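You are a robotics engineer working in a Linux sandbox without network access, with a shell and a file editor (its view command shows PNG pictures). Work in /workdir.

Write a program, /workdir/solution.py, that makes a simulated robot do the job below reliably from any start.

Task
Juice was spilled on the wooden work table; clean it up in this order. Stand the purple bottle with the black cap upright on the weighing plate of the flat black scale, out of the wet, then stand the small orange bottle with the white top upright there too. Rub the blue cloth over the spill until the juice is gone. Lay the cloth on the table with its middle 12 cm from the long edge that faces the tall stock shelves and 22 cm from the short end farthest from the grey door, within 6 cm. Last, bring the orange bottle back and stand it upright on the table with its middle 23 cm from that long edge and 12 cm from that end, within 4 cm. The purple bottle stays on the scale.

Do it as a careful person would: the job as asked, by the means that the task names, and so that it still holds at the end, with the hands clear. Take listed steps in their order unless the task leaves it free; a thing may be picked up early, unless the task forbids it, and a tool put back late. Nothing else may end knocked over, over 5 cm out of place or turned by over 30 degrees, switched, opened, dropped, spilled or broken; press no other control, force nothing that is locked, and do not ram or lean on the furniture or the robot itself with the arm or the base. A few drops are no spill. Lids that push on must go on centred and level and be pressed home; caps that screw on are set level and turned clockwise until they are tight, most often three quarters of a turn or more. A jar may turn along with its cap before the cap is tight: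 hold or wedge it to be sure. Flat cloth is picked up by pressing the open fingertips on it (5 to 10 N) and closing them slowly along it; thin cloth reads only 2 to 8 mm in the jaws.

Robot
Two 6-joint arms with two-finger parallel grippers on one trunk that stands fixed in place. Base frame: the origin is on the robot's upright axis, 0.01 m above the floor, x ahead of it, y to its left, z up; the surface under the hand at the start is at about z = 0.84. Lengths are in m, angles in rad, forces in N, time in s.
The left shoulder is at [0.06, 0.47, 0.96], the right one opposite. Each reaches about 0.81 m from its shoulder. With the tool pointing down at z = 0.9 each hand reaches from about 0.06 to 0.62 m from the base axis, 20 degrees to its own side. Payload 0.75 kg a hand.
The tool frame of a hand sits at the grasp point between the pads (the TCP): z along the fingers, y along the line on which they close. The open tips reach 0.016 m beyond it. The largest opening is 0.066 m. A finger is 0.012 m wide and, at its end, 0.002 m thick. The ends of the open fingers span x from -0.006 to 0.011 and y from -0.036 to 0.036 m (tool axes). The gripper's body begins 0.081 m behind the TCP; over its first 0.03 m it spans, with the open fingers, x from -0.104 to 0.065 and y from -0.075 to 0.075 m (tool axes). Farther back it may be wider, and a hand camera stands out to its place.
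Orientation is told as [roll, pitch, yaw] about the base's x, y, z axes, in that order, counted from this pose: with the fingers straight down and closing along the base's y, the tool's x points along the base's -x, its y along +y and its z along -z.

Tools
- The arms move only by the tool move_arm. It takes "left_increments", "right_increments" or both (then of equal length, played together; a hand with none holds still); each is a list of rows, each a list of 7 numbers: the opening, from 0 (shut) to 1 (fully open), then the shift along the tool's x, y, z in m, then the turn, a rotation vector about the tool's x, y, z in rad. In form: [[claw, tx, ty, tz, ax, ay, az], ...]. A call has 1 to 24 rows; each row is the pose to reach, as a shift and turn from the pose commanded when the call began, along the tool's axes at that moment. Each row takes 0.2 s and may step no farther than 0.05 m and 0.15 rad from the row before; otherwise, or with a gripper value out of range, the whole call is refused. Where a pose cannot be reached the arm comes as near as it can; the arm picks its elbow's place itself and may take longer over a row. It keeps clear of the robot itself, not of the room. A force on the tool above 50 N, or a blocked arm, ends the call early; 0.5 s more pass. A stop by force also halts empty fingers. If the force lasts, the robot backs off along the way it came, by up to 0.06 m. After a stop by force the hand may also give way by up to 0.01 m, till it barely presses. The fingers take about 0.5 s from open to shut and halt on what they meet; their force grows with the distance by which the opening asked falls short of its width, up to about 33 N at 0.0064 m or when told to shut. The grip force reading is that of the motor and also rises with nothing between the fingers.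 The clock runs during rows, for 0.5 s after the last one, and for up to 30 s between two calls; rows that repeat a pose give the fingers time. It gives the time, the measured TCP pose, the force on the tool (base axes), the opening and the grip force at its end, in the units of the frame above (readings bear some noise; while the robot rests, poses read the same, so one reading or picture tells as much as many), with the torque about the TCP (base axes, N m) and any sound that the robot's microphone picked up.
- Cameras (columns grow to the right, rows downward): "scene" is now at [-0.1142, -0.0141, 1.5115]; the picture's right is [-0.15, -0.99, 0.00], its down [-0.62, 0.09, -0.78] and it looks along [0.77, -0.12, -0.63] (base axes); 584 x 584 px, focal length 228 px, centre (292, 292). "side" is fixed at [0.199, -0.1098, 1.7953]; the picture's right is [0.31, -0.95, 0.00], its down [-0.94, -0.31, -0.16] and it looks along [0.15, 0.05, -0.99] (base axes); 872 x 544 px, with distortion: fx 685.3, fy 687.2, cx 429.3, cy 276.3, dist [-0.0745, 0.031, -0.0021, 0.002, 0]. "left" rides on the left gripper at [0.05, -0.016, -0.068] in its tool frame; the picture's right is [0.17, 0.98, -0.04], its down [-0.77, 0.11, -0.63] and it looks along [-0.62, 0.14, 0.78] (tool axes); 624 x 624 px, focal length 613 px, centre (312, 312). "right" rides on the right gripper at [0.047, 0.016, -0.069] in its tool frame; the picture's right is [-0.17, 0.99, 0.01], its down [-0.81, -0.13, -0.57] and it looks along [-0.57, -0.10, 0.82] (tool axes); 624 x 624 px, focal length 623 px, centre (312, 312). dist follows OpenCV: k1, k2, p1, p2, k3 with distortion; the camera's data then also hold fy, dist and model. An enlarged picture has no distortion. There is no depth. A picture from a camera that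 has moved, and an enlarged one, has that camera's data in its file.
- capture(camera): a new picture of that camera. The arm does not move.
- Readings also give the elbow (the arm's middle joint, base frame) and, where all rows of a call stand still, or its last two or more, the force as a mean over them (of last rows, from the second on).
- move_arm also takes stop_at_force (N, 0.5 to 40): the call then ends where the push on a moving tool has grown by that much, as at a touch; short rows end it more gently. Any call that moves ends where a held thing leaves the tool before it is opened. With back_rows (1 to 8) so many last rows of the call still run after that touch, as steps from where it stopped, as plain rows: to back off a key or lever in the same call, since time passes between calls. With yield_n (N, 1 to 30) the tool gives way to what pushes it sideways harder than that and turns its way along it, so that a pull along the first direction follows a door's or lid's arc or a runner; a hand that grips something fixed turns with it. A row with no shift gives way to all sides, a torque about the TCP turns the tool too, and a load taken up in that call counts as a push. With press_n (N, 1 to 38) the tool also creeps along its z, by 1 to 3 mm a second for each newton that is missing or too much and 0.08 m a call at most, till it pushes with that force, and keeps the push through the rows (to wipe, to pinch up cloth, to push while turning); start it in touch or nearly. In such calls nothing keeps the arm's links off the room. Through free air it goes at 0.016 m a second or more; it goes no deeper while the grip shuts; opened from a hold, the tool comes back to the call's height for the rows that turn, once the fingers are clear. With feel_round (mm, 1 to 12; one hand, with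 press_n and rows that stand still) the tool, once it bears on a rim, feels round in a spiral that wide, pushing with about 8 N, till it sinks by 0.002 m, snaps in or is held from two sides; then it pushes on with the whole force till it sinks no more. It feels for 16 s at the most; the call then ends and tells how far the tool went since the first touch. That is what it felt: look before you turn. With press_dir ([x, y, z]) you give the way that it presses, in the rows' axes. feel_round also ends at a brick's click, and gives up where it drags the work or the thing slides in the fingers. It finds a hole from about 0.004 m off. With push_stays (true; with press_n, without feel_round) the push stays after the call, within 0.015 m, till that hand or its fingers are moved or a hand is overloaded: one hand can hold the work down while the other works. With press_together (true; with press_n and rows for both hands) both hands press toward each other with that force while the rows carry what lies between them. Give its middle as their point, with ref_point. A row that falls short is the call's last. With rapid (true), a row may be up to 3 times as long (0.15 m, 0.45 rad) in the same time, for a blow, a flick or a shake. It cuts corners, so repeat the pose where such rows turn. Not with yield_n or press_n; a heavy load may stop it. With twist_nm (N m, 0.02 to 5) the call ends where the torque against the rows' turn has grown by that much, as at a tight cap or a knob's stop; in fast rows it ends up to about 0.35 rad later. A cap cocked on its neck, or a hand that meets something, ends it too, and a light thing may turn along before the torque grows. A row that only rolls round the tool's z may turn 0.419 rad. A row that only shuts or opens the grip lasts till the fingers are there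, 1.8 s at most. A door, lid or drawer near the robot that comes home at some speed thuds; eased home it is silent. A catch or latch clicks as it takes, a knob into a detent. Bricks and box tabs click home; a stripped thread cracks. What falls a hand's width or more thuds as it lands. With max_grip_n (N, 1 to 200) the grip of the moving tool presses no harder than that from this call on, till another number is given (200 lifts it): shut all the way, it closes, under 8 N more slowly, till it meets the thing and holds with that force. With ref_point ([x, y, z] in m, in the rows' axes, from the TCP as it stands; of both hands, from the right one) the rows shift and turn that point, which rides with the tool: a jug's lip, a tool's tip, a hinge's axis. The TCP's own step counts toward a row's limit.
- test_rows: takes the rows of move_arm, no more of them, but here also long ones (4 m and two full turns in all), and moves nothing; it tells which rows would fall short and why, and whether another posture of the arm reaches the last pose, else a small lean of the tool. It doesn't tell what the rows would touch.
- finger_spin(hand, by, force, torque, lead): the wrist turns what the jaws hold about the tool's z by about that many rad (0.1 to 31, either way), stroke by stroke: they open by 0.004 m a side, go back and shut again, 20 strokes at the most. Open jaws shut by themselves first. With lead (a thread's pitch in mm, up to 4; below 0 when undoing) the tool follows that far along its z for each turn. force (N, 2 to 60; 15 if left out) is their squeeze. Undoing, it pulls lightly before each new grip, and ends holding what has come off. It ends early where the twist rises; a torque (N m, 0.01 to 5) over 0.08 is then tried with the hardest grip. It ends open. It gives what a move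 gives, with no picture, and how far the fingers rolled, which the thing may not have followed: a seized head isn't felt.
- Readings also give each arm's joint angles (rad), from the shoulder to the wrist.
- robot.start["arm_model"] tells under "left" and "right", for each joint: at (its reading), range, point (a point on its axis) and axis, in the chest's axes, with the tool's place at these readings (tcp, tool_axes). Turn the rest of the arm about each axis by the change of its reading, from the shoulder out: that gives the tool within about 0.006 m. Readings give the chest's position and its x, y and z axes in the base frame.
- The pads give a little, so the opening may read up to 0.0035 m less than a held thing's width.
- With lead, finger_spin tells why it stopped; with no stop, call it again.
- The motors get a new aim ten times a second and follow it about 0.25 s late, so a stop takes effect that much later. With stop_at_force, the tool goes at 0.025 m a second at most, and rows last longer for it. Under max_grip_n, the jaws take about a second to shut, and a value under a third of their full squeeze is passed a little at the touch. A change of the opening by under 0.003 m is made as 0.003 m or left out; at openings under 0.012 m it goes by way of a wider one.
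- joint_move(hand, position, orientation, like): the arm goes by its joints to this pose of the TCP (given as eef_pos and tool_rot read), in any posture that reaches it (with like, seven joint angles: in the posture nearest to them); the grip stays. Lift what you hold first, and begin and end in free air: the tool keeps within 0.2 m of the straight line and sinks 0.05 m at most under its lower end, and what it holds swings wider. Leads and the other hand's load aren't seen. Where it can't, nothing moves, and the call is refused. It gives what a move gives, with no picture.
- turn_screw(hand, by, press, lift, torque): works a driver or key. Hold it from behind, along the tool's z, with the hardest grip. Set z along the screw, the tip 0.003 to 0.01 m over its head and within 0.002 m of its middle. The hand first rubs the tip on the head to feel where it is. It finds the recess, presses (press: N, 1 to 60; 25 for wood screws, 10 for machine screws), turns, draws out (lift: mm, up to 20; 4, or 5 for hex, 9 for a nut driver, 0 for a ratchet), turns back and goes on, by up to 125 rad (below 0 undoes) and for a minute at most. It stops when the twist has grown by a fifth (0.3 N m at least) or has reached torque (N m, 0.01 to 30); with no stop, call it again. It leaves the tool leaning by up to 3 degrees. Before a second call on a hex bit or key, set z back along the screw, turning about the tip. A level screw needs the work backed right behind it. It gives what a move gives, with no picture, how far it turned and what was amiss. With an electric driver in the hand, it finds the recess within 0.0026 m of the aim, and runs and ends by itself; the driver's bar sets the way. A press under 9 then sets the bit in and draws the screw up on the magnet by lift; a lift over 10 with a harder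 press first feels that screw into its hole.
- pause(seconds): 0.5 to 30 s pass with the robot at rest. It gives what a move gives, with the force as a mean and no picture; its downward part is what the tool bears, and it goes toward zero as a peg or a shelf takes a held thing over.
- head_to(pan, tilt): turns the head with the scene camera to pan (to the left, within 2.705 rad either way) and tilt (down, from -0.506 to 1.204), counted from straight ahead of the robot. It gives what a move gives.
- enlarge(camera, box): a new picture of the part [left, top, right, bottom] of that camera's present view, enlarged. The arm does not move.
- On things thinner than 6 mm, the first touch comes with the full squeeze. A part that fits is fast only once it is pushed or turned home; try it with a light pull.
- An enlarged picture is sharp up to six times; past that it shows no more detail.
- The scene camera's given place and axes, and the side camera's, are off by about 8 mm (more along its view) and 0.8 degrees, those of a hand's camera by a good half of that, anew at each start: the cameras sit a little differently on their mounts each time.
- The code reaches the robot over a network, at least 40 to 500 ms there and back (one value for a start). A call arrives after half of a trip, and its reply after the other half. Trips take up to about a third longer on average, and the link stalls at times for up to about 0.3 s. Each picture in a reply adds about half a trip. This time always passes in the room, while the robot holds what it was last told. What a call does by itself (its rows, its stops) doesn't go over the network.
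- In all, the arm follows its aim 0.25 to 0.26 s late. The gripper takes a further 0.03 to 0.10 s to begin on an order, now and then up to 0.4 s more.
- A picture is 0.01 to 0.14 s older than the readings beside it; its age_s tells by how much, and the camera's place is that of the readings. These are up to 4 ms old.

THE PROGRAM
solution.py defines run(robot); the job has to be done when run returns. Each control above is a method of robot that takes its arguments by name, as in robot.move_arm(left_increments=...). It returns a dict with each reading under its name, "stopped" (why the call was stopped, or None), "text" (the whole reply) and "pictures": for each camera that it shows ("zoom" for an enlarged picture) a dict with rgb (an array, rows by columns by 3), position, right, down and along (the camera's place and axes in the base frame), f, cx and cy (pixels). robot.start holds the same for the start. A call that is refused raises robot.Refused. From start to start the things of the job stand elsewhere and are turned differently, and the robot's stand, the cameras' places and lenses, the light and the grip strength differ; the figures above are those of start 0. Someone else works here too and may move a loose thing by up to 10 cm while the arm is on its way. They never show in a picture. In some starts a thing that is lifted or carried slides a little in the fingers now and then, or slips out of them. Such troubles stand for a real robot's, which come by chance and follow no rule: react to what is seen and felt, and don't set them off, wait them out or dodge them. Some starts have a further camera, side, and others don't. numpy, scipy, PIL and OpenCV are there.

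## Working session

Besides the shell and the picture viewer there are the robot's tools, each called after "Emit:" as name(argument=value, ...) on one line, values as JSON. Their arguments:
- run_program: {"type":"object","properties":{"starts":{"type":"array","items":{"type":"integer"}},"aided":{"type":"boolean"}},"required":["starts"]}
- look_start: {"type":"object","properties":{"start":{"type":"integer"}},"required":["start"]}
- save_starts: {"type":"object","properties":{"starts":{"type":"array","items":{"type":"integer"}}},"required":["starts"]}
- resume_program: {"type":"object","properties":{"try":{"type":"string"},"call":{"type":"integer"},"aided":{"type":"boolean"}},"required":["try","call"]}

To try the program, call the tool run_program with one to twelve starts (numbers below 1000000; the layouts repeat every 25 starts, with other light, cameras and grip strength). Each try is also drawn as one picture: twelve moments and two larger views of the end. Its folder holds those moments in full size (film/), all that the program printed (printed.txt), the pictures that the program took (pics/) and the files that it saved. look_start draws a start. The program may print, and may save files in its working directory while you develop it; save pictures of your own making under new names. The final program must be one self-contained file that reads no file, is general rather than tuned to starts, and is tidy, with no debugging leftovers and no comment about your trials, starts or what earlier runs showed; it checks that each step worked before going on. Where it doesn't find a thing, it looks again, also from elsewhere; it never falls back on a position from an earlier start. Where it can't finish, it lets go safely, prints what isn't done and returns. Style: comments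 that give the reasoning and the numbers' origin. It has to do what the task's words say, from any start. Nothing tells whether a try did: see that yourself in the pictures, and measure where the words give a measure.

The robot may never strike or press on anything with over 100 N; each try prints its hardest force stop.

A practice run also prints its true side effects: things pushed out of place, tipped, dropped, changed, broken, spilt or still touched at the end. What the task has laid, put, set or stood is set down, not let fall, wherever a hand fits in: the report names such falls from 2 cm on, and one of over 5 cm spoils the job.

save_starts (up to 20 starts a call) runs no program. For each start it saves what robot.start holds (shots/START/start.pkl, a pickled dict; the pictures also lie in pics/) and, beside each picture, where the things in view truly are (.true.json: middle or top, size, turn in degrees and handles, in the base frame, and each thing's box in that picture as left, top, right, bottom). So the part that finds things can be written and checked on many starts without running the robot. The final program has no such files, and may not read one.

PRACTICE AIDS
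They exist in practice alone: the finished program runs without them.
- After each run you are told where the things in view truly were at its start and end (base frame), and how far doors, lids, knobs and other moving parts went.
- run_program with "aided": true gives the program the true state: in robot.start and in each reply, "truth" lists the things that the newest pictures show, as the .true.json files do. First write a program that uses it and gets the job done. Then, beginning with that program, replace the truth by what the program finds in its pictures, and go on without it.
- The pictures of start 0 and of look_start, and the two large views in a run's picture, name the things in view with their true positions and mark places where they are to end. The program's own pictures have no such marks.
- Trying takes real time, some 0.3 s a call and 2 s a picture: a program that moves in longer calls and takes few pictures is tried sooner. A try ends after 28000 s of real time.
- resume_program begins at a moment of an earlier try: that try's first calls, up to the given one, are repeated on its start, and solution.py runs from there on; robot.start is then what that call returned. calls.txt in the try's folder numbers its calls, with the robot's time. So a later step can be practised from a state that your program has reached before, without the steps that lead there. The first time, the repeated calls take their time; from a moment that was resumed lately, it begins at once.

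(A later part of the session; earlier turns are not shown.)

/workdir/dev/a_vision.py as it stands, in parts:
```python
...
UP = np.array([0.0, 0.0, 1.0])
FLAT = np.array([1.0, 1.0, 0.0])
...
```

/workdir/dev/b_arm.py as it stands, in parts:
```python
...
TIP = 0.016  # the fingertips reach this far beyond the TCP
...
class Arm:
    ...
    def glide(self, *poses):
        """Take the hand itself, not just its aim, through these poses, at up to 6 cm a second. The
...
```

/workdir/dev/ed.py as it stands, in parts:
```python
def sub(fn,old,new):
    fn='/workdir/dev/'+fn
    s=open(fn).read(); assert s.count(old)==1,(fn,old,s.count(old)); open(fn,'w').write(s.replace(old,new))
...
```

```bash
cd /workdir/dev && cat c_job.py
```

```text
# --------------------------------------------------------------------------------------- the job

ATTEMPTS = 8
MOST_LEAN = 0.72  # beyond this the hand's body comes within 2 cm of the scale's top
# Under a carried bottle, in its radii. One that slips and lands on its rim topples after a fall of
# about one radius, and the heights along the way are known to about a third of that.
CLEARANCE = 0.72
GOOD_MATCH = 0.5  # a bottle in plain view gives 0.7 to 0.85, as its cap hides some of the body
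PINCHED = 0.0008  # shut on nothing the jaws read 0, on cloth 2 mm or more


class Job:
    def __init__(self, robot):
        self.robot = robot
        self.arms = {side: Arm(robot, side) for side in ("left", "right")}
        self.wood = {}  # by camera
        self.head = None  # the head camera's whole view
        self.table = None
        self.bottles = {}  # last sightings on the map, by colour
        self.spill = None

    # ------------------------------------------------------------------------------------ looking

    def look(self, camera, box=None):
        if box is None:
            picture = self.robot.capture(camera=camera)["pictures"][camera]
        else:
            picture = self.robot.enlarge(camera=camera, box=box)["pictures"]["zoom"]
        view = View(camera, picture, self.wood.get(camera))
        self.wood[camera] = view.wood
        arm = self.arms.get(camera)
        if arm:
            view.tcp, view.tool = arm.tcp, arm.axes
            if arm.camera_error is not None:
                view.eye = view.eye - arm.axes @ arm.camera_error
        return view

    def look_at(self, *points):
        """The head's view, enlarged to a square that takes in these points."""
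        pixels = self.head.project(np.array(points))
        side = int(min(np.ptp(pixels, axis=0).max(), self.head.size.min()))
        corner = np.clip((pixels.min(axis=0) + pixels.max(axis=0) - side) / 2, 0, self.head.size - side)
        left, top = map(int, corner)
        return self.look("scene", [left, top, left + side, top + side])

    def overview(self):
        return self.look_at([0.22, 0.45, MAP_Z], [0.22, -0.52, MAP_Z], [0.8, 0, MAP_Z])

    def close_up(self, point, radius):
        return self.look_at(point + [0, radius, 0], point - [0, radius, 0])

    def turn_head(self, pan):
        self.robot.head_to(pan=pan, tilt=0.87)  # looks at the table 0.45 ahead
        self.head = self.look("scene")

    def search(self, name, finder):
        """Find a thing with the arms out of the way. Failing that, look again with the head turned
        to either side, and then with each hand's camera from over the table."""
        self.free_hands()
        found = finder(self.overview())
        if found is None:
            for pan in (0.35, -0.35, 0.0):
                self.turn_head(pan)
                found = finder(self.overview()) if found is None else found
        for arm in self.arms.values():
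            for ahead in (0.4, 0.7):
                if found is None and self.table:
                    arm.face(np.array([ahead, 0, MAP_Z]))
                    found = finder(self.look(arm.side))
            arm.park()
        if found is None:
            raise Lost(f"the {name} is nowhere to be seen")
        return found

    def posture(self, bottle, readings):
        """Choose between the upright and the lying reading. To one camera, a bottle that lies
        pointing away looks much like one that stands; in doubt a hand looks from the side."""
        matches = np.array([seen.match for seen in readings])
        if np.ptp(matches) < 0.1:
            waist = readings[0].foot + bottle.hold * UP
            arm = min(self.arms.values(), key=lambda arm: length(waist - arm.rest))
            arm.face(waist)
            view = self.look(arm.side)
            arm.park()
            matches += [self.table.sight_bottle(bottle, view, view.project(waist), seen.axis).match
                        for seen in readings]
        return readings[matches.argmax()]

    def find_bottle(self, bottle):
        def finder(view):
            if view.camera == "scene":
                self.table.find_scale(view)
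            pixels = [pixel for pixel in view.patches(bottle, MAP_Z)
                      if self.table.holds(view.ground(pixel, MAP_Z + bottle.radius), 0.02)]
            for pixel in pixels[:3]:
                point = view.ground(pixel, MAP_Z + bottle.hold)
                close = self.close_up(point, 0.1) if view.camera == "scene" else view
                readings = self.table.postures(bottle, close, close.project(point))
                if best_of(readings).match > GOOD_MATCH:
                    return self.posture(bottle, readings)
            return None

        self.bottles[bottle.colour] = self.search(bottle.colour + " bottle", finder)
        return self.bottles[bottle.colour]

    def find_cloth(self):
        return self.search("cloth", self.table.find_cloth)

    def note_spill(self, view):
        """Things may hide parts of the spill, so sightings that overlap are joined."""
        seen = self.table.find_spill(view)
        if seen is not None:
            self.spill = seen | self.spill if self.spill is not None and self.spill[seen].any() else seen
        return self.spill

    def neighbour(self, bottle):
        """The other bottle, and points along it on the map."""
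        other = ORANGE if bottle is PURPLE else PURPLE
        seen = self.bottles[other.colour]
        return other, seen.foot + np.linspace(0, other.height, 5)[:, None] * seen.axis

    def calibrate(self, arm):
        """Find how the hand's camera sits from where it sees its own fingers, at two openings."""
        shots = []
        for claw in (0.4, 0.75):
            arm.go(arm.aim, claw=claw, dwell=2)
            view = self.look(arm.side)
            shots += [(view, (FINGER + [0, arm.width / 2, 0]) * [1, side, 1]) for side in (-1, 1)]

        def model(error):
            return [(view, view.project(view.tcp + (finger + error) @ view.tool.T), view.colour["black"])
                    for view, finger in shots]

        error, match = fit_outlines(model, [0, 0, 0], [0.005] * 3, (70, 35, 20, 10, 6, 4))
        if match > 0.35:  # about half of a wedge's outline runs inside the finger
            arm.camera_error = error

    # ------------------------------------------------------------------------------------ bottles

    def approach_azimuth(self, arm, bottle, foot):
        """From the shoulder, but turned aside as far as it takes to keep the open hand (0.06 to
        either side of the TCP, and behind it) 4 cm from the other bottle's axis."""
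        _, points = self.neighbour(bottle)

        def room(aside):
            ahead, across, _ = ((points - foot) @ turned((arm.azimuth(foot) + aside) * UP)).T
            gaps = np.hypot(np.maximum(abs(ahead + 0.07) - 0.082, 0), np.maximum(abs(across) - 0.06, 0))
            return min(gaps.min(), 0.04)

        return arm.azimuth(foot) + max((0, -0.2, 0.2, -0.4, 0.4, -0.7, 0.7, -1, 1), key=room)

    def home_in(self, arm, bottle, on_map, stations):
        """Bring the open hand to two (offset from the foot, axes) stations in turn, and fit the
        bottle to the hand camera's pictures there. Returns the sighting and the last view."""
        seen = on_map._replace(foot=arm.from_map(on_map.foot))
        (offset, axes), (near_offset, near_axes) = stations
        arm.travel(seen.foot + offset, axes, 1)
        if arm.camera_error is None:
            self.calibrate(arm)
            arm.go(arm.aim, claw=1, dwell=1)
        far = self.look(arm.side)
        first = fit_bottle(bottle, [far], slide_onto(bottle, far, seen, 0.06), (30, 20, 10, 5),
                           spread=(0.03, 0.03, 0.015), wrist=0.06)
        if first.match < GOOD_MATCH:
            raise Setback(f"the {bottle.colour} bottle isn't where it was")
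        # The two sightings only make a landmark if the head still sees the bottle in its place. If
        # it doesn't, either the hand hides it, and earlier landmarks agree, or it has been moved.
        check = self.close_up(on_map.foot + bottle.hold * on_map.axis, 0.1)
        again = fit_bottle(bottle, [check], on_map, (5,), spread=0.003 * FLAT)
        in_place = again.match > 0.7 * on_map.match
        if not in_place and not (arm.landmarks and length(first.foot - seen.foot) < 0.02):
            raise Setback(f"the {bottle.colour} bottle has been moved")

        arm.go(first.foot + near_offset, near_axes, step=0.03, dwell=1)
        near = self.look(arm.side)
        seen = fit_bottle(bottle, [far, near], first, (40, 20, 10, 5), spread=[0.01] * 3, wrist=0.05)
        if seen.match < GOOD_MATCH or length(seen.foot - first.foot) > 0.02:
            raise Setback(f"the {bottle.colour} bottle has been moved")
        if in_place:
            arm.landmarks.append((again.foot, seen.foot - again.foot))
        return seen, near

    def close_on(self, arm, bottle, seen, earlier, offset, axes):
        """Put the open hand round the bottle, at this offset from its foot, centre it on a last
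        look, and grip. Returns the hold: the bottle's sighting in the tool's axes, from the TCP."""
        arm.go(seen.foot + offset - 0.02 * axes[:, 2], axes, step=0.02)
        arm.go(seen.foot + offset, step=0.01, dwell=1)
        last = fit_bottle(bottle, [earlier, self.look(arm.side)], seen, (50, 25, 12, 5),
                          spread=[0.005] * 3, wrist=0.04)
        if last.match < 0.3:
            raise Setback(f"the {bottle.colour} bottle isn't between the fingers")
        arm.trim(last.foot + offset)
        arm.go(arm.aim, claw=0, max_grip_n=20)  # over ten times its weight, and gentle on plastic
        if not 0.5 * bottle.radius < arm.width < 2.4 * bottle.radius:
            raise Setback(f"the fingers missed the {bottle.colour} bottle")
        return last._replace(foot=(last.foot - arm.tcp) @ arm.axes, axis=last.axis @ arm.axes)

    def check_hold(self, arm, bottle, hold):
        """Look how far the bottle has slid along its axis; a grip can give by some centimetres."""
        if arm.width < 0.5 * bottle.radius:
            raise Setback(f"the {bottle.colour} bottle slipped out")
        view = self.look(arm.side)

        def fit(foot):
            seen = hold._replace(foot=arm.tcp + arm.axes @ foot, axis=arm.axes @ hold.axis)
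            return overlap(bottle, view, seen)

        foot = max((hold.foot - slide * hold.axis for slide in np.arange(0, 0.05, 0.003)), key=fit)
        return hold._replace(foot=foot) if fit(foot) > fit(hold.foot) + 0.03 else hold  # 1 cm gains 0.15

    def floor(self, bottle, track):
        """The height to be cleared at these points: the table's, or that of the scale or the other
        bottle from 2 cm before them, which covers the map's error."""
        other, points = self.neighbour(bottle)
        top = points[:, 2].max() + other.radius * (np.ptp(points[:, 2]) < 0.05)
        off_other = length((track[:, None] - points) * FLAT).min(axis=1) - other.radius
        return np.maximum(MAP_Z + SCALE_TOP * ramp(self.table.off_scale(track) - bottle.radius, 0.04, 0.02),
                          top * (off_other - bottle.radius < 0.02))

    def carry(self, arm, bottle, hold, start, goal):
        """Take the gripped bottle from start to goal() and stand it there. It goes low, in legs of
        about 0.08 that end over level ground. Its hold and the scale may shift on the way, so both
        are looked at after each leg."""
        axes = arm.axes
        level = (arm.tcp + axes @ hold.foot - start) * UP  # the foot has just shown the true height
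        for _ in range(12):
            error = (arm.from_map(goal()) - goal()) * FLAT + level
            foot = arm.tcp + arm.axes @ hold.foot - error
            parts = np.linspace(0, 1, int(length((goal() - foot) * FLAT) / 0.01) + 2)
            track = foot + parts[:, None] * (goal() - foot)
            track[:, 2] = self.floor(bottle, track)
            halts = np.flatnonzero(track[:, 2] <= self.table.support(track, -bottle.radius))
            track = track[:1 + min(halts[halts >= 8], default=len(track))]
            turn = self.approach_azimuth(arm, bottle, goal()) - bearing(np.cross(axes[:, 1], UP))
            frames = turned(np.outer(parts[:len(track)] * turn, UP)) @ axes
            arm.glide(*zip(track + error + CLEARANCE * bottle.radius * UP - frames @ hold.foot, frames))
            axes, hold = frames[-1], self.check_hold(arm, bottle, hold)
            if goal()[2] > MAP_Z:
                self.table.follow_scale(self.overview())
            if length((goal() - track[-1]) * FLAT) < 0.005:
                return self.set_down(arm, bottle, hold, goal() + error, axes)
        raise Setback(f"the {bottle.colour} bottle's place keeps changing")

    def set_down(self, arm, bottle, hold, target, axes):
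        """Lower the bottle till it rests; open, and leave upward and back."""
        tcp = target - axes @ hold.foot
        arm.glide((tcp + 0.003 * UP, axes))
        if arm.touch_down(4) > tcp[2] + 0.004:  # friction may have passed for the table
            arm.touch_down(8)
        arm.go(arm.aim + 0.003 * UP)
        arm.work_fingers(1, 4)
        arm.go(target + (bottle.height + 0.07) * UP - 0.04 * np.cross(axes[:, 1], UP), step=0.025)

    def relay_spot(self):
        """A dry, free spot that both arms reach: up to 5 cm of room counts first, then reach."""
        room = ndimage.distance_transform_edt(self.table.bare(self.overview())) * CELL
        if self.spill is not None:  # the fingers may pass over the juice, so it needs less room
            room = np.minimum(room, ndimage.distance_transform_edt(~self.spill) * CELL + 0.012)
        room = np.minimum(room, self.table.measure(MAP).min(axis=2) - 0.025)  # and an edge needs more
        room = np.minimum(room, length(MAP - self.table.place(BOTTLE_PLACE)) - 0.02)  # not yet its turn
        stretch = np.max([length((MAP - arm.shoulder) * FLAT) for arm in self.arms.values()], axis=0)
        score = np.minimum(room, 0.05) - 0.1 * stretch - np.maximum(stretch - 0.68, 0)
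        return MAP.reshape(-1, 3)[score.argmax()]

    def move_bottle(self, bottle, on_map, goal):
        """Take an upright bottle to goal(), or, if no arm reaches both ends, to where the other
        arm can take over. Tells whether it went the whole way."""
        def lean(arm):
            return max(arm.lean_for(arm.from_map(foot) + bottle.hold * UP, bottle.lean,
                                    self.approach_azimuth(arm, bottle, foot))
                       for foot in (on_map.foot, goal()))

        whole_way = min(map(lean, self.arms.values())) <= MOST_LEAN
        if not whole_way:
            goal = self.relay_spot().copy
        arm = min(self.arms.values(), key=lean)
        if lean(arm) > 1:
            raise Setback(f"the {bottle.colour} bottle is out of reach")
        azimuth = self.approach_azimuth(arm, bottle, on_map.foot)
        stations = []
< truncated lines 283-287 >
...ew = self.home_in(arm, bottle, on_map, stations)
        # The lean has to stay as it is from grip to release, or the bottle would tilt with it.
        axes = tool_axes(azimuth, lean(arm))
        if arm.aim[2] > seen.foot[2] + bottle.height:  # come down over the cap, which is narrower
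            arm.go(seen.foot + (bottle.height + 0.025) * UP, axes, step=0.02)
        hold = self.close_on(arm, bottle, seen, view, bottle.hold * UP, axes)
        self.carry(arm, bottle, hold, on_map.foot, goal)
        return whole_way

    def raise_bottle(self, bottle, on_map):
        """Stand a fallen bottle up on a free spot. It is taken below its neck, the fingers leaning
        toward its foot by 0.3 to 0.45, so that the hand clears the table after the quarter turn. If
        no arm reaches it like that, it is first laid on that spot, across the arm's direction."""
        neck = 0.68 * bottle.height

        def lean(arm):
            return arm.lean_for(arm.from_map(on_map.foot + neck * on_map.axis), -0.45, bearing(on_map.axis))

        arm = min(self.arms.values(), key=lambda arm: (lean(arm), length(on_map.foot - arm.shoulder)))
        slant, spot, azimuth = lean(arm), self.relay_spot(), arm.azimuth(on_map.foot)
        if slant > MOST_LEAN or 0 < self.table.off_scale(on_map.foot + neck * on_map.axis) < 0.035:
            raise Lost(f"the {bottle.colour} bottle lies where the fingers can't get round it")

        def along(axis):  # the wrist rolls by 3 at most; the closing jaws turn the bottle by the rest
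            return tool_axes(azimuth + np.clip(bearing(axis @ turned(azimuth * UP)), -2.8, 2.8), slant)

        sight = tool_axes(bearing(on_map.axis), slant + 0.5)[:, 2]  # about where the camera looks
        stations = [(bottle.hold * on_map.axis - back * sight, along(on_map.axis)) for back in (0.12, 0.07)]
        seen, view = self.home_in(arm, bottle, on_map, stations)
        offset = neck * seen.axis * FLAT + (TIP + 0.005 - bottle.radius) * UP  # the tips stay off the table
        hold = self.close_on(arm, bottle, seen, view, offset, along(seen.axis))
        in_line = turned(swing(hold.axis, hold.axis * [1, 0, 1]))
        hold = hold._replace(foot=in_line @ hold.foot, axis=in_line @ hold.axis)

        target = arm.from_map(spot)
        azimuth, forward = arm.azimuth(target), np.sign(arm.shoulder[1])
        above = target * FLAT + (arm.tcp[2] + 0.025) * UP  # clears the scale
        way = [(arm.tcp + 0.025 * UP, arm.axes), (above, arm.axes)]
        if slant > -0.3:
            arm.glide(*way, (above, tool_axes(azimuth + 2 * forward, slant)))
            arm.let_go()
        else:  # turned 0.5 aside: in line with the arm, the wrist would be straight and lose an axis
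            arm.glide(*way, (above, tool_axes(azimuth + 0.5 * forward, slant)))
            axes = tool_axes(azimuth + 0.5 * forward, slant + np.pi / 2)
            arm.go(target + 0.05 * UP - axes @ hold.foot, axes)
            self.set_down(arm, bottle, self.check_hold(arm, bottle, hold), target, axes)

    def stand(self, bottle, goal, good, set_down=False):
        """See to it that the bottle has been set down, and stands upright, where good(foot) holds."""
        for _ in range(ATTEMPTS):
            seen = self.find_bottle(bottle)
            if set_down and upright(seen.axis) and good(seen.foot):
                return
            set_down = False
            with self.mending():
                if upright(seen.axis):
                    set_down = self.move_bottle(bottle, seen, goal)
                else:
                    self.raise_bottle(bottle, seen)
        raise Lost(f"the {bottle.colour} bottle could not be stood in its place")

    # -------------------------------------------------------------------------------------- cloth

    def spot_on_cloth(self, arm, cloth):
        """Where this arm sets its fingers on the cloth: near the middle, or as much nearer to its
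        shoulder as reach demands, and well inside the hem."""
        depth = ndimage.distance_transform_edt(cloth) * CELL
        spots = MAP[depth >= min(0.035, 0.8 * depth.max())]
        stretch = length((spots - arm.shoulder) * FLAT)
        return spots[np.argmin(length(spots - MAP[cloth].mean(axis=0)) + 3 * np.maximum(stretch - 0.64, 0))]

    def land_on_cloth(self, arm, spot, axes, claw, force):
        """Set the fingertips on the spot, after a look that it isn't bare wood by now. Wet cloth in
        the hand's shadow is nearly black."""
        tcp = arm.from_map(spot) - TIP * axes[:, 2]
        if arm.parked:
            arm.travel(tcp + 0.045 * UP, axes, claw)
        else:
            arm.go(tcp + 0.04 * UP, axes)
        arm.go(tcp + 0.014 * UP, claw=claw, step=0.01)
        if claw >= 0.5:
            view, patch = self.look(arm.side), arm.from_map(spot) + lathe([(0, 0.012)])
            if view.share("blue", patch) + view.share("black", patch) < 0.25:
                raise Setback("the cloth has been moved")
        return arm.touch_down(force)

    def slide_cloth(self, cloth, middle):
        """Press two fingertips on the cloth and slide it till its middle is here."""
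        shift = middle - MAP[cloth].mean(axis=0)

        def lean(arm):
            spot = arm.from_map(self.spot_on_cloth(arm, cloth))
            return max(arm.lean_for(spot), arm.lean_for(spot + shift))

        arm = min(self.arms.values(), key=lean)
        if lean(arm) > 1:
            raise Setback("the cloth is out of reach")
        spot = self.spot_on_cloth(arm, cloth)
        self.land_on_cloth(arm, spot, tool_axes(arm.azimuth(spot), lean(arm)), 0.5, 4)
        arm.go(arm.aim + shift, step=0.008, press_n=3)
        arm.go(arm.aim + 0.05 * UP)

    def pinch_cloth(self, arm, cloth):
        """Pinch up the cloth's middle. Both tips have to bear on it, but the hand may be rolled by
        0.1 against its reading. Rolled hard to one side, the open hand touches down higher than the
        nearly shut one, by the tips' travel times the true roll: both sides together give it."""
        spot = self.spot_on_cloth(arm, cloth)
        azimuth = arm.azimuth(spot)
        level = tool_axes(azimuth, arm.lean_for(arm.from_map(spot)))
        roll = 0
        for side in (1, -1):
            axes = turned(0.17 * side * heading(azimuth)) @ level
            wide, narrow = (self.land_on_cloth(arm, spot, axes, claw, 5) for claw in (1, 0.2))
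            roll += arm.axes[2, 1] / 2 - side * (wide - narrow) / (0.8 * FULL_OPENING)
        axes = turned(np.clip(roll, -0.15, 0.15) * heading(azimuth)) @ level
        for _ in range(2):
            self.land_on_cloth(arm, spot, axes, 1, 8)
            try:
                arm.work_fingers(0, 21, press_n=8, max_grip_n=200)
            except Setback:  # a fold that springs from between the tips stops the call
                arm.work_fingers(0, 7, press_n=8)
            arm.go(arm.aim + 0.025 * UP, step=0.015)
            if arm.width > PINCHED:
                return
        raise Setback("the fingers didn't catch the cloth")

    def draw_cloth(self, arm, spot):
        """Take the pinched cloth to the spot, so low that its skirt stays spread on the table."""
        spot = arm.from_map(spot)
        azimuth = arm.azimuth(spot)
        # The lean has to do for rubbing 5 cm farther out, though not for lifting there.
        axes = tool_axes(azimuth, arm.lean_for(spot + 0.05 * heading(azimuth) - 0.03 * UP))
        arm.glide(spot - TIP * axes[:, 2] + 0.015 * UP, axes)
        if arm.width < PINCHED:
            raise Setback("the cloth slipped out")

    def rub(self, arm, crosswise):
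        """Rub to and fro over the whole spill, in strokes 15 mm apart: the width of the fingertips
        with the cloth under them. The tips stay 3 cm from the table's edges."""
        measures = self.table.measure(MAP[self.spill])
        low, high = np.maximum(measures.min(axis=0) - 0.005, 0.03), measures.max(axis=0) + 0.005
        count = int((high - low)[1 - crosswise] / 0.015) + 1
        corners = np.array([((k + end) % 2, (k + 0.5) / count) for k in range(count) for end in (0, 1)])
        if crosswise:
            corners = corners[:, ::-1]
        middle = self.table.place((low + high) / 2)
        track = [middle, *map(self.table.place, low + (high - low) * corners), middle]
        shifts = np.concatenate([np.linspace(a, b, int(length(b - a) / 0.012) + 2)[1:]
                                 for a, b in zip(track, track[1:])]) - middle
        start = arm.aim * FLAT
        for first in range(0, len(shifts), 24):  # each call sets out from the height then reached
            points = start + shifts[first:first + 24] + arm.aim * UP
            arm.play([(point, arm.aim_axes, 0) for point in points], press_n=4)
            if arm.width < PINCHED:
                raise Setback("the cloth slipped out")

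    def film(self):
        """How the wood where the spill was differs from that round it, in patches 2 cm across."""
        view = self.close_up(MAP[self.spill].mean(axis=0), 0.15)
        wiped = ndimage.binary_dilation(self.spill, disc(0.01 / CELL))
        return averaged(self.table.oddness(view), 0.01)[wiped]

    def wipe(self):
        """Rub the spill till it is gone, and leave the cloth about at its place. The cloth soaks up
        the puddle at once, but a faint film takes about two passes."""
        middle, place = MAP[self.spill].mean(axis=0), self.table.place(CLOTH_PLACE)
        arm = min(self.arms.values(), key=lambda arm: length([middle, place] - arm.shoulder).sum())
        # Beside the spill on the arm's side, neither the hand nor its shadow is in the head's way.
        side, end = self.table.measure(middle)
        aside = self.table.place([max(side - np.sign(arm.shoulder[1]) * 0.18, 0.07), max(end, 0.1)])
        before = None
        for _ in range(ATTEMPTS):
            with self.mending():
                if arm.claw > 0:
                    cloth = self.find_cloth()
                    centre = MAP[cloth].mean(axis=0)
                    if arm.lean_for(arm.from_map(centre)) > 0.5:  # too flat a hand to pinch with
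                        self.slide_cloth(cloth, (centre + 2 * middle) / 3)
                        continue
                    self.pinch_cloth(arm, cloth)
                self.draw_cloth(arm, middle)
                arm.touch_down(4)
                for crosswise in (0, 1, 0):
                    self.rub(arm, crosswise)
                self.draw_cloth(arm, aside)
                film = self.film()
                # Clean wood stays under 4 units. A mark that more rubbing doesn't change is grain.
                if length(film).max() < 4 or (before is not None and length(film - before).max() < 1.5):
                    break
                before = film
        else:
            raise Lost("the juice could not be wiped up")
        with self.mending():
            self.draw_cloth(arm, place)
            arm.touch_down(4)
            arm.work_fingers(0.9, 10, press_n=3)  # opening against the table smooths the fold out
            arm.go(arm.aim + 0.05 * UP, step=0.015)

    def lay_cloth(self):
        """Shift the cloth till its middle is within 2.5 cm (of the 6 allowed) of its place, and no
        corner lies where the orange bottle is to stand."""
        place = self.table.place(CLOTH_PLACE)
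        for attempt in range(ATTEMPTS):
            cloth = self.find_cloth()
            if (length(MAP[cloth].mean(axis=0) - place) < (0.025 if attempt < 2 else 0.04)
                    and length(MAP[cloth] - self.table.place(BOTTLE_PLACE)).min() > 0.03):
                return
            with self.mending():
                self.slide_cloth(cloth, place)
        raise Lost("the cloth could not be laid in its place")

    # -------------------------------------------------------------------------------------- steps

    @contextmanager
    def mending(self):
        """After a setback, free the hands; the caller then looks and tries again."""
        try:
            yield
        except (Setback, self.robot.Refused) as setback:
            print(f"Trying again: {setback}")
            self.free_hands()

    def free_hands(self):
        for arm in self.arms.values():
            for _ in range(3):
                with suppress(Setback, self.robot.Refused):
                    arm.let_go()
                    arm.park()
                    break
            else:
                raise Lost(f"the {arm.side} arm is stuck")

    def weighed(self, foot):
        """Whether a bottle with this foot stands wholly on the weighing plate."""
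        return np.all(abs((foot - self.table.on_plate()) @ self.table.scale_axes.T) < PLATE_HALF - 0.02)

    def survey(self):
        self.free_hands()
        self.turn_head(0.0)
        self.table = self.search("table's corner", Table.find)
        self.search("scale", self.table.find_scale)
        self.note_spill(self.overview())
        self.find_bottle(ORANGE)

    # The bottles take opposite corners of the plate, 8 cm apart, the small one nearer to the hands.
    def clear_purple(self, set_down=False):
        self.stand(PURPLE, lambda: self.table.on_plate(0.03, -0.025), self.weighed, set_down)

    def clear_orange(self):
        self.stand(ORANGE, lambda: self.table.on_plate(-0.036, 0.02), self.weighed)

    def clear_juice(self):
        """Wipe, and look the whole work area over again once the cloth is out of the way."""
        self.search("spill", self.note_spill)
        for _ in range(3):
            self.wipe()
            self.free_hands()
            self.spill = self.table.find_spill(self.overview())
            if self.spill is None:
                return
        raise Lost("juice is still to be seen")

    def return_orange(self, set_down=False):
        place = self.table.place(BOTTLE_PLACE)
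        self.stand(ORANGE, place.copy, lambda foot: length(foot - place) < 0.02, set_down)

    def check_all(self):
        """Things may have been moved meanwhile: look at each again, and put right what isn't."""
        self.clear_purple(set_down=True)
        self.lay_cloth()
        self.return_orange(set_down=True)


def run(robot):
    job = Job(robot)
    steps = [("finding the things", job.survey),
             ("the purple bottle onto the scale", job.clear_purple),
             ("the orange bottle onto the scale", job.clear_orange),
             ("wiping up the juice", job.clear_juice),
             ("the cloth to its place", job.lay_cloth),
             ("the orange bottle back onto the table", job.return_orange),
             ("the last check", job.check_all)]
    for number, (_, step) in enumerate(steps):
        try:
            step()
        except Exception as reason:  # whatever it is, nothing may stay in the hands
            with suppress(Lost):
                job.free_hands()
            print(f"Stopped: {reason}. Not done: {', '.join(name for name, _ in steps[number:])}.")
            return
    print("The job is done.")
```

```bash
cd /workdir/dev && sed -n 275,295p c_job.py; cat build.sh; cat d_debug.py; cat d_stale.py; cat ed.py; cat rep.sh
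```

```text
        whole_way = min(map(lean, self.arms.values())) <= MOST_LEAN
        if not whole_way:
            goal = self.relay_spot().copy
        arm = min(self.arms.values(), key=lean)
        if lean(arm) > 1:
            raise Setback(f"the {bottle.colour} bottle is out of reach")
        azimuth = self.approach_azimuth(arm, bottle, on_map.foot)
        stations = []
        for back, up in bottle.stations:
            offset = up * UP - back * heading(azimuth)
            least = arm.lean_for(arm.from_map(on_map.foot) + offset - 0.04 * UP, bottle.lean, azimuth)
            stations.append((offset, tool_axes(azimuth, least)))
        seen, view = self.home_in(arm, bottle, on_map, stations)
        # The lean has to stay as it is from grip to release, or the bottle would tilt with it.
        axes = tool_axes(azimuth, lean(arm))
        if arm.aim[2] > seen.foot[2] + bottle.height:  # come down over the cap, which is narrower
            arm.go(seen.foot + (bottle.height + 0.025) * UP, axes, step=0.02)
        hold = self.close_on(arm, bottle, seen, view, bottle.hold * UP, axes)
        self.carry(arm, bottle, hold, on_map.foot, goal)
        return whole_way

cd /workdir/dev; cat a_vision.py b_arm.py c_job.py > final.py
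cat final.py "$@" > ../solution.py; python3 -m pyflakes final.py 2>/dev/null; python3 -c "import final"


# ---- development harness: logs only, the job never reads what it records
import pickle as _pk, sys as _sys, builtins as _b, traceback as _tb
np.set_printoptions(precision=3, suppress=True, linewidth=200)
_LOG=[]; _MV=[]; _OUT=open('out.txt','w',buffering=1); _S={'t':0,'truth':{}}
def _log(*a): _b.print(f"{_S['t']:6.1f}",*a,file=_OUT)
def print(*a): _b.print(str(a[0])[:70]); _log('PRINT',*a)
def _who():
    f=_sys._getframe(2); n=[]
    while f and len(n)<3:
        c=f.f_code.co_name
        if c[0] not in '_<' and c not in('play','go','look','look_at'): n.append(c)
        f=f.f_back
    return '<'.join(n)
def _tr():
    o=''
    for k,n in (('talc bottle','P'),('guest shampoo bottle','O')):
        t=_S['truth'].get(k)
        if t: o+=f" {n}[{t['centre'][0]:.3f} {t['centre'][1]:.3f} {t['foot_top_z'][0]:.3f}]/{t['tilt']}"
    t=_S['truth'].get('blue cleaning cloth')
    if t: o+=f" C[{t['centre'][0]:.3f} {t['centre'][1]:.3f}]/{t.get('lies_open')}"
    return o
class _Spy:
    def __init__(s,r): s._r=r; s.start=r.start; s.Refused=r.Refused
    def __getattr__(s,n):
        def _call(**k):
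            who=_who(); r=getattr(s._r,n)(**k); _S['t']=r.get('t',_S['t']); _S['truth'].update({t['name']:t for t in r.get('truth',[])})
            if n in('capture','enlarge'):
                p=list(r['pictures'].values())[0]; a=_S['job'].arms.get(k['camera'])
                _LOG.append(dict(tag=who,cam=k['camera'],pic=p,t=_S['t'],truth=dict(_S['truth']),p=a and a.tcp,R=a and a.axes,w=a and a.width,err=a and a.camera_error)); _log('.pic',len(_LOG)-1,k['camera'],who)
            elif n=='move_arm':
                h='left' if 'left_increments' in k else 'right'; a=_S['job'].arms[h]
                _MV.append(dict(who=who,h=h,aim=a.aim,axes=a.aim_axes,k=k,r={x:y for x,y in r.items() if x.startswith(h) or x in('t','stopped')}))
                _log('.mv',h[0],who,len(k[h+'_increments']),np.array(r[h+'_eef_pos']),'f',round(float(length(r[h+'_contact_force']))),'w',r[h+'_width'],_tr(),'STOP '+r['stopped'] if r['stopped'] else '',[l for l in r['text'].split('\n') if 'short' in l or 'sound' in l or 'heard' in l] or '')
            return r
        return _call
def _wrap(owner,name,show):
    f=owner[name] if isinstance(owner,dict) else getattr(owner,name)
    def _w(*a,**k):
        r=f(*a,**k); m=show(r,*a)
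        if m: _log(name,m)
        return r
    if isinstance(owner,dict): owner[name]=_w
    else: setattr(owner,name,_w)
def _ss(s): return f"foot{s.foot} axis{s.axis.round(2)} wrist{s.wrist.round(2)} m={s.match:.2f}"
_wrap(globals(),'fit_bottle',lambda r,b,v,*a: _sys._getframe(2).f_code.co_name in('home_in','close_on') and f"{v[-1].camera} {_ss(r)}")
_wrap(Table,'postures',lambda r,*a: f"upright {r[0].match:.2f} lying {r[1].match:.2f}")
_wrap(Table,'sight_bottle',lambda r,t,b,v,*a: _sys._getframe(2).f_code.co_name=='posture' and f"{v.camera} {_ss(r)}")
_wrap(Job,'find_bottle',lambda r,j,b: f"{b.colour} {_ss(r)} meas{j.table.measure(r.foot)} plate{(r.foot-j.table.on_plate())@j.table.scale_axes.T}{_tr()}")
_wrap(Job,'check_hold',lambda r,j,a,b,h: f"{_ss(r)} kept={r is h} base{a.tcp+a.axes@r.foot}{_tr()}")
_wrap(Job,'calibrate',lambda r,j,a: f"{a.camera_error}")
_wrap(Job,'relay_spot',lambda r,j: f"{r} {j.table.measure(r)}")
_wrap(Job,'film',lambda r,j: f"{length(r).max():.1f}{_tr()}")
_wrap(Job,'find_cloth',lambda r,j: f"{j.table.measure(MAP[r].mean(0))} area {r.sum()*0.04:.0f}{_tr()}")
_wrap(Job,'land_on_cloth',lambda r,j,a,s,ax,c,f: f"z={r:.4f} exp={a.from_map(s)[2]:.4f} roll={ax[2,1]:.3f}/{a.axes[2,1]:.3f} lean={np.arccos(min(1,-ax[2,2])):.2f} claw={c}")
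_wrap(Job,'pinch_cloth',lambda r,j,a,c: f"w={a.width}{_tr()}")
_wrap(View,'share',lambda r,v,c,p: c=='blue' and f"{r:.2f}")
_wrap(Job,'__init__',lambda r,j,rb: _S.update(job=j))
_run=run
def run(robot):
    _S['truth'].update({t['name']:t for t in robot.start.get('truth',[])})
    try: _run(_Spy(robot))
    except Exception: print(_tb.format_exc())
    finally: _pk.dump(_LOG[-250:],open('log.pkl','wb')); _pk.dump((robot.start.get('arm_model'),_MV),open('mv.pkl','wb'))


# ---- test only: the first sighting of each thing is made stale, as if it had been moved since
_done=set()
def _shift(key):
    if key in _done: return None
    _done.add(key)
    rng=_S.setdefault('rng',np.random.default_rng(int(_S['job'].head.wood.sum()*1000)))
    d=rng.choice([0.025,0.04,0.06,0.09])*heading(rng.uniform(0,6.28)); _log('PRINT stale',key,d); return d
_fb=Job.find_bottle
def _find_bottle(self,b):
    s=_fb(self,b)
    if _sys._getframe(1).f_code.co_name=='stand' and self.table.off_scale(s.foot)>0:
        d=_shift(b.colour)
        if d is not None: return s._replace(foot=s.foot+d)
    return s
Job.find_bottle=_find_bottle
_fc=Job.find_cloth
def _find_cloth(self):
    c=_fc(self); d=_shift('cloth')
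    return c if d is None else np.roll(c,(-(d[:2]/CELL)).astype(int),(0,1))
Job.find_cloth=_find_cloth
_ca=Job.carry
def _carry(self,*a):
    d=_shift('scale')
    if d is not None: self.table.scale=self.table.scale+d
    return _ca(self,*a)
Job.carry=_carry
def sub(fn,old,new):
    fn='/workdir/dev/'+fn
    s=open(fn).read(); assert s.count(old)==1,(fn,old,s.count(old)); open(fn,'w').write(s.replace(old,new))
def span(fn,a,b,new):
    fn='/workdir/dev/'+fn
    s=open(fn).read(); i=s.index(a); j=s.index(b,i+1) if b else len(s); open(fn,'w').write(s[:i]+new+s[j:])
for d in /workdir/runs/$1_*; do echo "== $(basename $d)"; grep -E "${2:-PRINT|STOP|film |pinch_cloth w|short|sound}" $d/out.txt | grep -v '\.pic' | sed -e 's/ P\[.*C\[/ C[/' | cut -c1-${3:-170}; done
```

```bash
cd /workdir/dev && cat d_slip.py; cat p.py; cat d_tip.py; cat t_h.py; cat meas.py; cat slipsum.py; ls /workdir; grep -n "def glide" -A25 final_018.py
```

```text
# ---- test only: slacken the fingers on a lifted bottle, for several ways of gripping
def run(robot):
    out=open('slip.txt','w',buffering=1)
    job=Job(robot); job.survey(); job.clear_purple(); job.relay_spot=lambda: job.table.place([0.18,0.2])
    def truth():
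        for cam in ('left','scene'):
            for t in robot.capture(camera=cam)['truth']:
                if t['name']=='guest shampoo bottle': return t
    arm=job.arms['left']; rng=np.random.default_rng(int(job.head.wood.sum()*100))
    for k in rng.permutation(len(CONFIGS)):
        lean,h,ahead,c,force=CONFIGS[k]
        t=truth()
        if t is None or t['centre'][2]<0.8: return
        for _ in range(3):
            if t is None or t['centre'][2]<0.8: return
            if t['tilt']>30:
                with job.mending(): job.raise_bottle(ORANGE,job.find_bottle(ORANGE))
                job.free_hands(); t=truth()
        if t['tilt']>30: return
        foot=np.array([*t['centre'][:2],t['foot_top_z'][0]])
        if arm.parked:
            m=job.find_bottle(ORANGE); az=arm.azimuth(foot)
            seen,_=job.home_in(arm,ORANGE,m,[(u*UP-b*heading(az),tool_axes(az,0.35)) for b,u in ORANGE.stations]); err=seen.foot-foot
        az=arm.azimuth(foot); axes=tool_axes(az,lean); p=foot+err+h*UP-ahead*np.sin(lean)*heading(az)
        with suppress(Setback):
            arm.go(p+0.02*UP,axes,1,step=0.02); arm.go(p,step=0.01); arm.trim(p); arm.trim(p)
            arm.go(arm.aim,claw=0,max_grip_n=force or 20); g=arm.tcp; w=arm.width
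            arm.go(arm.aim+(c+0.01)*UP,step=0.015)
            for _ in range(4):
                if g[2]+c-arm.tcp[2]>0.0015: arm.go(arm.aim+(g[2]+c-arm.tcp[2])*UP)
        up=arm.tcp; a=truth()
        with suppress(Setback): arm.play([(arm.aim,arm.aim_axes,x) for x in [(w+0.0015)/FULL_OPENING]*3+[0]*3*bool(force)])
        b=truth(); w2=arm.width
        with suppress(Setback): arm.work_fingers(1,4)
        e=truth()
        if b is None or e is None: _b.print(CONFIGS[k],'gone',file=out); return
        d=(np.array(b['centre'])-a['centre'])@turned(az*UP)
        _b.print(f"c{c} {lean} | h={(g-foot-err)[2]*1000:.0f} back={-(g-foot-err)@heading(az)*1000:.0f} c={(up-g)[2]*1000:.0f} d={d[0]*1000:.0f},{d[1]*1000:.0f},{d[2]*1000:.0f} tilt={b['tilt']} w={w2*1000:.0f} end={e['tilt']}",file=out)
CONFIGS=[(l,0.026,0.008,c,20) for l in (0.35,0.55) for c in (0.009,0.013,0.017,0.021)]*4

# ---- development test: tip a bottle over, then let the job mend it
def _tip(job,bottle,theta):
    seen=job.find_bottle(bottle)
    arm=min(job.arms.values(),key=lambda a: length(seen.foot-a.shoulder)-0.1*len(a.landmarks[:1]))
    t=_S['truth']['talc bottle' if bottle is PURPLE else 'guest shampoo bottle']
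    top=np.array([*t['centre'][:2],t['foot_top_z'][0]+bottle.height-0.003])
    ax=tool_axes(arm.azimuth(top),arm.lean_for(top+0.05*heading(arm.azimuth(top))))
    arm.travel(top-0.045*heading(theta),ax,0.2)
    arm.go(top+0.04*heading(theta),step=0.012)
    arm.go(arm.aim+0.05*UP,claw=1); print('tipped',bottle.colour,theta)
def _run(robot):
    job=Job(robot); job.survey()
    k=int(robot.start['left_eef_pos'][0]*1e4+robot.start['right_eef_pos'][1]*1e4+robot.start['left_contact_force'][0]*10+1e5)
    rng=np.random.default_rng(k)
    _tip(job,PURPLE,rng.uniform(0,1.4))
    job.clear_purple()
    job.move_bottle(ORANGE,job.find_bottle(ORANGE),job.table.on_plate)
    _tip(job,ORANGE,rng.uniform(-1.5,1.8))
    job.clear_orange()
    print('ok')
import re,glob,sys,numpy as np
for d in sorted(glob.glob(f'/workdir/runs/{sys.argv[1]}_*')):
    out=[];cur=None
    for l in open(d+'/out.txt'):
        if 'find_bottle' in l and 'foot' in l: cur='P' if 'purple' in l else 'O'; out.append('|') if out and out[-1]!='|' else 0
        if ' check_hold foot' in l:
            g=lambda n: np.array(re.search(n+r'\[([^]]*)\]',l).group(1).split(),float)
            tilt=re.search(' '+cur+r'\[[^]]*\]/(\d+)',l).group(1)
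            e=(g('base')-g(' '+cur))*1000
            out.append(f"{np.linalg.norm(g('foot'))*1000:.0f}/{-g('axis')[0]*100:.0f}/{e[2]:.0f}"+('K' if 'kept=True' in l else '')+(f't{tilt}' if int(tilt)>4 else ''))
    print(d[18:],' '.join(out))
import sys,ds,numpy as np
import final as F
np.set_printoptions(precision=3,suppress=True)
for name,L in ds.runs(sys.argv[1]):
    T=L[-1]['truth']; t=T['work table']
    ex=F.heading(np.radians(t['turn' if 'turn' in t else 'yaw']+180)); ey=np.cross(ex,F.UP)
    c=np.array(t['top'])-0.95*ex-0.14*ey
    m=lambda n: np.array([ey,ex])@(np.array(T[n]['centre'])-c)
    p=T['table scale pan']; a=np.radians(p['turn' if 'turn' in p else 'yaw'])
    print(name,'cloth',m('blue cleaning cloth')-F.CLOTH_PLACE,'orange',m('guest shampoo bottle')-F.BOTTLE_PLACE,'purple',((np.array(T['talc bottle']['centre'])-p['top'])@F.turned(a*F.UP))[:2])
import sys,glob,re,collections
D=collections.defaultdict(list)
for f in sorted(glob.glob(f'/workdir/runs/{sys.argv[1]}_*/slip.txt')):
    for l in open(f):
        if '|' not in l: print(l.strip()); continue
        k,r=l.split('|'); d=re.search(r'd=(\S+)',r).group(1).split(','); g=lambda n:int(re.search(' '+n+r'=(-?\d+)',r).group(1))
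        D[k].append('X' if g('end')>30 or int(d[2])<-100 else '.' if int(d[2])>-8 else f"{int(d[0])}/{g('tilt')}")
for k in sorted(D): print(k,' '.join(D[k]))
__pycache__
dev
pics
runs
shots
solution.py
start0
580:    def glide(self, tcp, axes):
581-        """Go level at the height of this pose, at 7 cm a second, after any climb to it. Friction
582-        keeps the hand 2 cm under its aim where the shoulder has to lift, as on any way inward,
583-        and 7 mm under it elsewhere."""
584-        inward = length((tcp - self.shoulder) * FLAT) < length((self.aim - self.shoulder) * FLAT)
585-        tcp = tcp + (0.02 if inward else 0.007) * UP
586-        if tcp[2] > self.aim[2] + 0.005:
587-            self.go(self.aim * FLAT + (tcp[2] + 0.005) * UP, step=0.015)
588-        self.go(tcp, axes, step=0.014)
589-
590-    def trim(self, tcp):
591-        """Make up for what the soft joints have left of the way to this point."""
592-        if length(tcp - self.tcp) > 0.02:
593-            raise Setback("the hand is held up on its way")
594-        if length(tcp - self.tcp) > 0.003:
595-            self.go(self.aim + tcp - self.tcp)
596-
597-    def work_fingers(self, claw, rows, **options):
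598-        """Open or shut the resting hand gradually, over so many rows."""
599-        openings = [*np.linspace(np.clip(self.width / FULL_OPENING, 0, 1), claw, rows), claw]
600-        self.play([(self.aim, self.aim_axes, opening) for opening in openings], **options)
601-
602-    def touch_down(self, force):
603-        """Creep down till the hand sinks no more. The force reading has too much friction in it to
604-        show so light a touch, but the height shows it."""
605-        for rows in [8] + [4] * 15:
```

```bash
cd /workdir/dev && python3 - <<'E'
from ed import *
sub('c_job.py','''        arm.glide(spot - TIP * axes[:, 2] + 0.015 * UP, axes)
''','''        tcp = spot - TIP * axes[:, 2] + 0.018 * UP
        arm.glide((arm.tcp * FLAT + tcp * UP, arm.axes), (tcp, axes), (tcp - 0.005 * UP, axes))
''')
E
sh build.sh d_debug.py
```

```text
(no output)
```

Emit:
run_program(starts=[112,103,130,131], aided=true)

```text
start 112: the program ran to its end; ended at 426 s after 243 calls; force stops 0; side effects: none; picture: runs/027_start112/film.png
truly, at the start (base frame, m): talc bottle middle [0.417, -0.082, 0.917], turned -57.0 degrees; table scale pan top [0.388, -0.256, 0.877], turned -178.0 degrees; guest shampoo bottle middle [0.424, 0.185, 0.896], turned -161.0 degrees; blue cleaning cloth middle [0.555, -0.03, 0.86], its own corners [[0.638, 0.04, 0.86], [0.491, 0.051, 0.86], [0.475, -0.095, 0.86], [0.622, -0.107, 0.86]], 100% lying open; work table top [1.237, 0.134, 0.859], turned 177.0 degrees; talc cap middle [0.417, -0.082, 0.969], turned -57.0 degrees; table scale tare button middle [0.329, -0.154, 0.878], slid to -0.0 (shut 0.0, open 0.002); guest shampoo flip top middle [0.424, 0.186, 0.937], turned to -0.0 degrees (shut 0.0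, open 150.0); table scale middle [0.387, -0.238, 0.868], turned -178.0 degrees; water softener tap middle [0.742, -0.21, 1.094], turned to 0.0 degrees (shut 0.0, open 90.0)
truly, at the end (base frame, m): talc bottle middle [0.416, -0.286, 0.935], turned -79.0 degrees; table scale pan top [0.388, -0.256, 0.877], turned -178.0 degrees; guest shampoo bottle middle [0.404, 0.105, 0.896], turned 177.0 degrees; blue cleaning cloth middle [0.494, 0.197, 0.864], its own corners [[0.555, 0.176, 0.86], [0.472, 0.229, 0.86], [0.425, 0.177, 0.869], [0.541, 0.151, 0.86]], 37% lying open; work table top [1.237, 0.134, 0.859], turned 177.0 degrees; talc cap middle [0.416, -0.286, 0.987], turned -79.0 degrees; table scale middle [0.387, -0.238, 0.868], turned -178.0 degrees; table scale tare button middle [0.329, -0.154, 0.878], slid to -0.0 (shut 0.0, open 0.002); guest shampoo flip top middle [0.404, 0.106, 0.937], turned to -0.0 degrees (shut 0.0, open 150.0)
truly, parts that move: table scale tare button slides from 0 (shut) to 2 (open) mm: -0 at the start, -0 to -0 on the way, -0 at the end; guest shampoo flip top turns from 0 (shut) to 150 (open) degrees: -0 at the start, -0 to -0 on the way, -0 at the end; water softener tap turns from 0 (shut) to 90 (open) degrees: 0 at the start, 0 to 0 on the way, 0 at the end; plasters drawer slides from 0 (shut) to 272 (open) mm: 0 at the start, 0 to 0 on the way, 0 at the end
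The job is done.

start 103: the program ran to its end; ended at 354 s after 253 calls; force stops 0; side effects: none; picture: runs/027_start103/film.png
truly, at the start (base frame, m): talc bottle middle [0.306, 0.005, 0.914], turned -107.0 degrees; table scale pan top [0.404, -0.221, 0.874], turned 178.0 degrees; guest shampoo bottle middle [0.36, 0.28, 0.893], turned 155.0 degrees; blue cleaning cloth middle [0.546, 0.03, 0.857], its own corners [[0.623, 0.105, 0.857], [0.476, 0.106, 0.857], [0.471, -0.041, 0.857], [0.619, -0.042, 0.857]], 100% lying open; work table top [1.214, 0.243, 0.856], turned -179.0 degrees; talc cap middle [0.306, 0.005, 0.966], turned -107.0 degrees; table scale tare button middle [0.353, -0.114, 0.875], slid to -0.0 (shut 0.0, open 0.002); guest shampoo flip top middle [0.361, 0.281, 0.935], turned to -0.0 degrees (shut 0.0, open 150.0); table scale middle [0.404, -0.203, 0.865], turned 178.0 degrees
truly, at the end (base frame, m): talc bottle middle [0.434, -0.262, 0.932], turned -144.0 degrees; table scale pan top [0.406, -0.237, 0.874], turned -176.0 degrees; guest shampoo bottle middle [0.391, 0.143, 0.893], turned 127.0 degrees; blue cleaning cloth middle [0.471, 0.25, 0.862], its own corners [[0.491, 0.224, 0.857], [0.441, 0.332, 0.858], [0.394, 0.226, 0.857], [0.531, 0.185, 0.86]], 65% lying open; work table top [1.214, 0.243, 0.856], turned -179.0 degrees; talc cap middle [0.434, -0.262, 0.984], turned -144.0 degrees; table scale middle [0.405, -0.219, 0.865], turned -176.0 degrees; guest shampoo flip top middle [0.392, 0.144, 0.935], turned to -0.0 degrees (shut 0.0, open 150.0); table scale tare button middle [0.344, -0.137, 0.875], slid to -0.0 (shut 0.0, open 0.002)
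truly, parts that move: table scale tare button slides from 0 (shut) to 2 (open) mm: -0 at the start, -0 to -0 on the way, -0 at the end; guest shampoo flip top turns from 0 (shut) to 150 (open) degrees: -0 at the start, -0 to -0 on the way, -0 at the end; plasters drawer slides from 0 (shut) to 272 (open) mm: 0 at the start, 0 to 0 on the way, 0 at the end; water softener tap turns from 0 (shut) to 90 (open) degrees: 0 at the start, 0 to 0 on the way, 0 at the end; nail care drawer slides from 0 (shut) to 272 (open) mm: 0 at the start, 0 to 0 on the way, 0 at the end
The job is done.

start 130: the program ran to its end; ended at 386 s after 218 calls; force stops 0; side effects: none; picture: runs/027_start130/film.png
truly, at the start (base frame, m): talc bottle middle [0.394, -0.168, 0.906], turned 96.0 degrees; table scale pan top [0.433, -0.34, 0.866], turned 178.0 degrees; guest shampoo bottle middle [0.508, 0.054, 0.885], turned 92.0 degrees; blue cleaning cloth middle [0.583, -0.109, 0.849], its own corners [[0.665, -0.04, 0.849], [0.518, -0.029, 0.849], [0.503, -0.176, 0.849], [0.65, -0.186, 0.849]], 100% lying open; work table top [1.263, 0.059, 0.848], turned 177.0 degrees; talc cap middle [0.394, -0.168, 0.958], turned 96.0 degrees; table scale tare button middle [0.382, -0.235, 0.867], slid to -0.0 (shut 0.0, open 0.002); table scale middle [0.434, -0.322, 0.857], turned 178.0 degrees; guest shampoo flip top middle [0.51, 0.054, 0.927], turned to -0.0 degrees (shut 0.0, open 150.0)
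truly, at the end (base frame, m): talc bottle middle [0.457, -0.362, 0.924], turned 66.0 degrees; table scale pan top [0.433, -0.34, 0.866], turned 178.0 degrees; guest shampoo bottle middle [0.436, -0.003, 0.885], turned 104.0 degrees; blue cleaning cloth middle [0.523, 0.112, 0.858], its own corners [[0.589, 0.15, 0.849], [0.483, 0.164, 0.849], [0.444, 0.099, 0.852], [0.575, 0.057, 0.849]], 60% lying open; work table top [1.263, 0.059, 0.848], turned 177.0 degrees; talc cap middle [0.457, -0.362, 0.976], turned 66.0 degrees; table scale middle [0.434, -0.322, 0.857], turned 178.0 degrees; table scale tare button middle [0.382, -0.235, 0.867], slid to -0.0 (shut 0.0, open 0.002)
truly, parts that move: table scale tare button slides from 0 (shut) to 2 (open) mm: -0 at the start, -0 to -0 on the way, -0 at the end; guest shampoo flip top turns from 0 (shut) to 150 (open) degrees: -0 at the start, -0 to -0 on the way, -0 at the end; plasters drawer slides from 0 (shut) to 272 (open) mm: 0 at the start, 0 to 0 on the way, 0 at the end; water softener tap turns from 0 (shut) to 90 (open) degrees: 0 at the start, 0 to 0 on the way, 0 at the end
The job is done.

start 131: the program ran to its end; ended at 409 s after 249 calls; force stops 0; side effects: none; picture: runs/027_start131/film.png
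truly, at the start (base frame, m): talc bottle middle [0.453, -0.085, 0.908], turned -44.0 degrees; table scale pan top [0.426, -0.268, 0.868], turned -178.0 degrees; guest shampoo bottle middle [0.519, 0.127, 0.887], turned -108.0 degrees; blue cleaning cloth middle [0.582, -0.054, 0.851], its own corners [[0.664, 0.015, 0.851], [0.518, 0.026, 0.851], [0.503, -0.12, 0.851], [0.65, -0.131, 0.851]], 100% lying open; work table top [1.263, 0.112, 0.85], turned 177.0 degrees; talc cap middle [0.453, -0.085, 0.96], turned -44.0 degrees; table scale tare button middle [0.367, -0.166, 0.869], slid to -0.0 (shut 0.0, open 0.002); table scale middle [0.426, -0.25, 0.859], turned -178.0 degrees; guest shampoo flip top middle [0.518, 0.127, 0.929], turned to -0.0 degrees (shut 0.0, open 150.0)
truly, at the end (base frame, m): talc bottle middle [0.455, -0.297, 0.926], turned -64.0 degrees; table scale pan top [0.426, -0.268, 0.868], turned -178.0 degrees; guest shampoo bottle middle [0.433, 0.06, 0.887], turned -126.0 degrees; blue cleaning cloth middle [0.541, 0.17, 0.855], its own corners [[0.637, 0.154, 0.853], [0.562, 0.23, 0.851], [0.445, 0.178, 0.851], [0.538, 0.079, 0.851]], 84% lying open; work table top [1.263, 0.112, 0.85], turned 177.0 degrees; talc cap middle [0.455, -0.297, 0.978], turned -64.0 degrees; table scale middle [0.426, -0.25, 0.859], turned -178.0 degrees; table scale tare button middle [0.367, -0.166, 0.869], slid to -0.0 (shut 0.0, open 0.002); guest shampoo flip top middle [0.432, 0.06, 0.929], turned to -0.0 degrees (shut 0.0, open 150.0)
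truly, parts that move: table scale tare button slides from 0 (shut) to 2 (open) mm: -0 at the start, -0 to -0 on the way, -0 at the end; guest shampoo flip top turns from 0 (shut) to 150 (open) degrees: -0 at the start, -0 to -0 on the way, -0 at the end; water softener tap turns from 0 (shut) to 90 (open) degrees: 0 at the start, 0 to 0 on the way, 0 at the end
The job is done.
```

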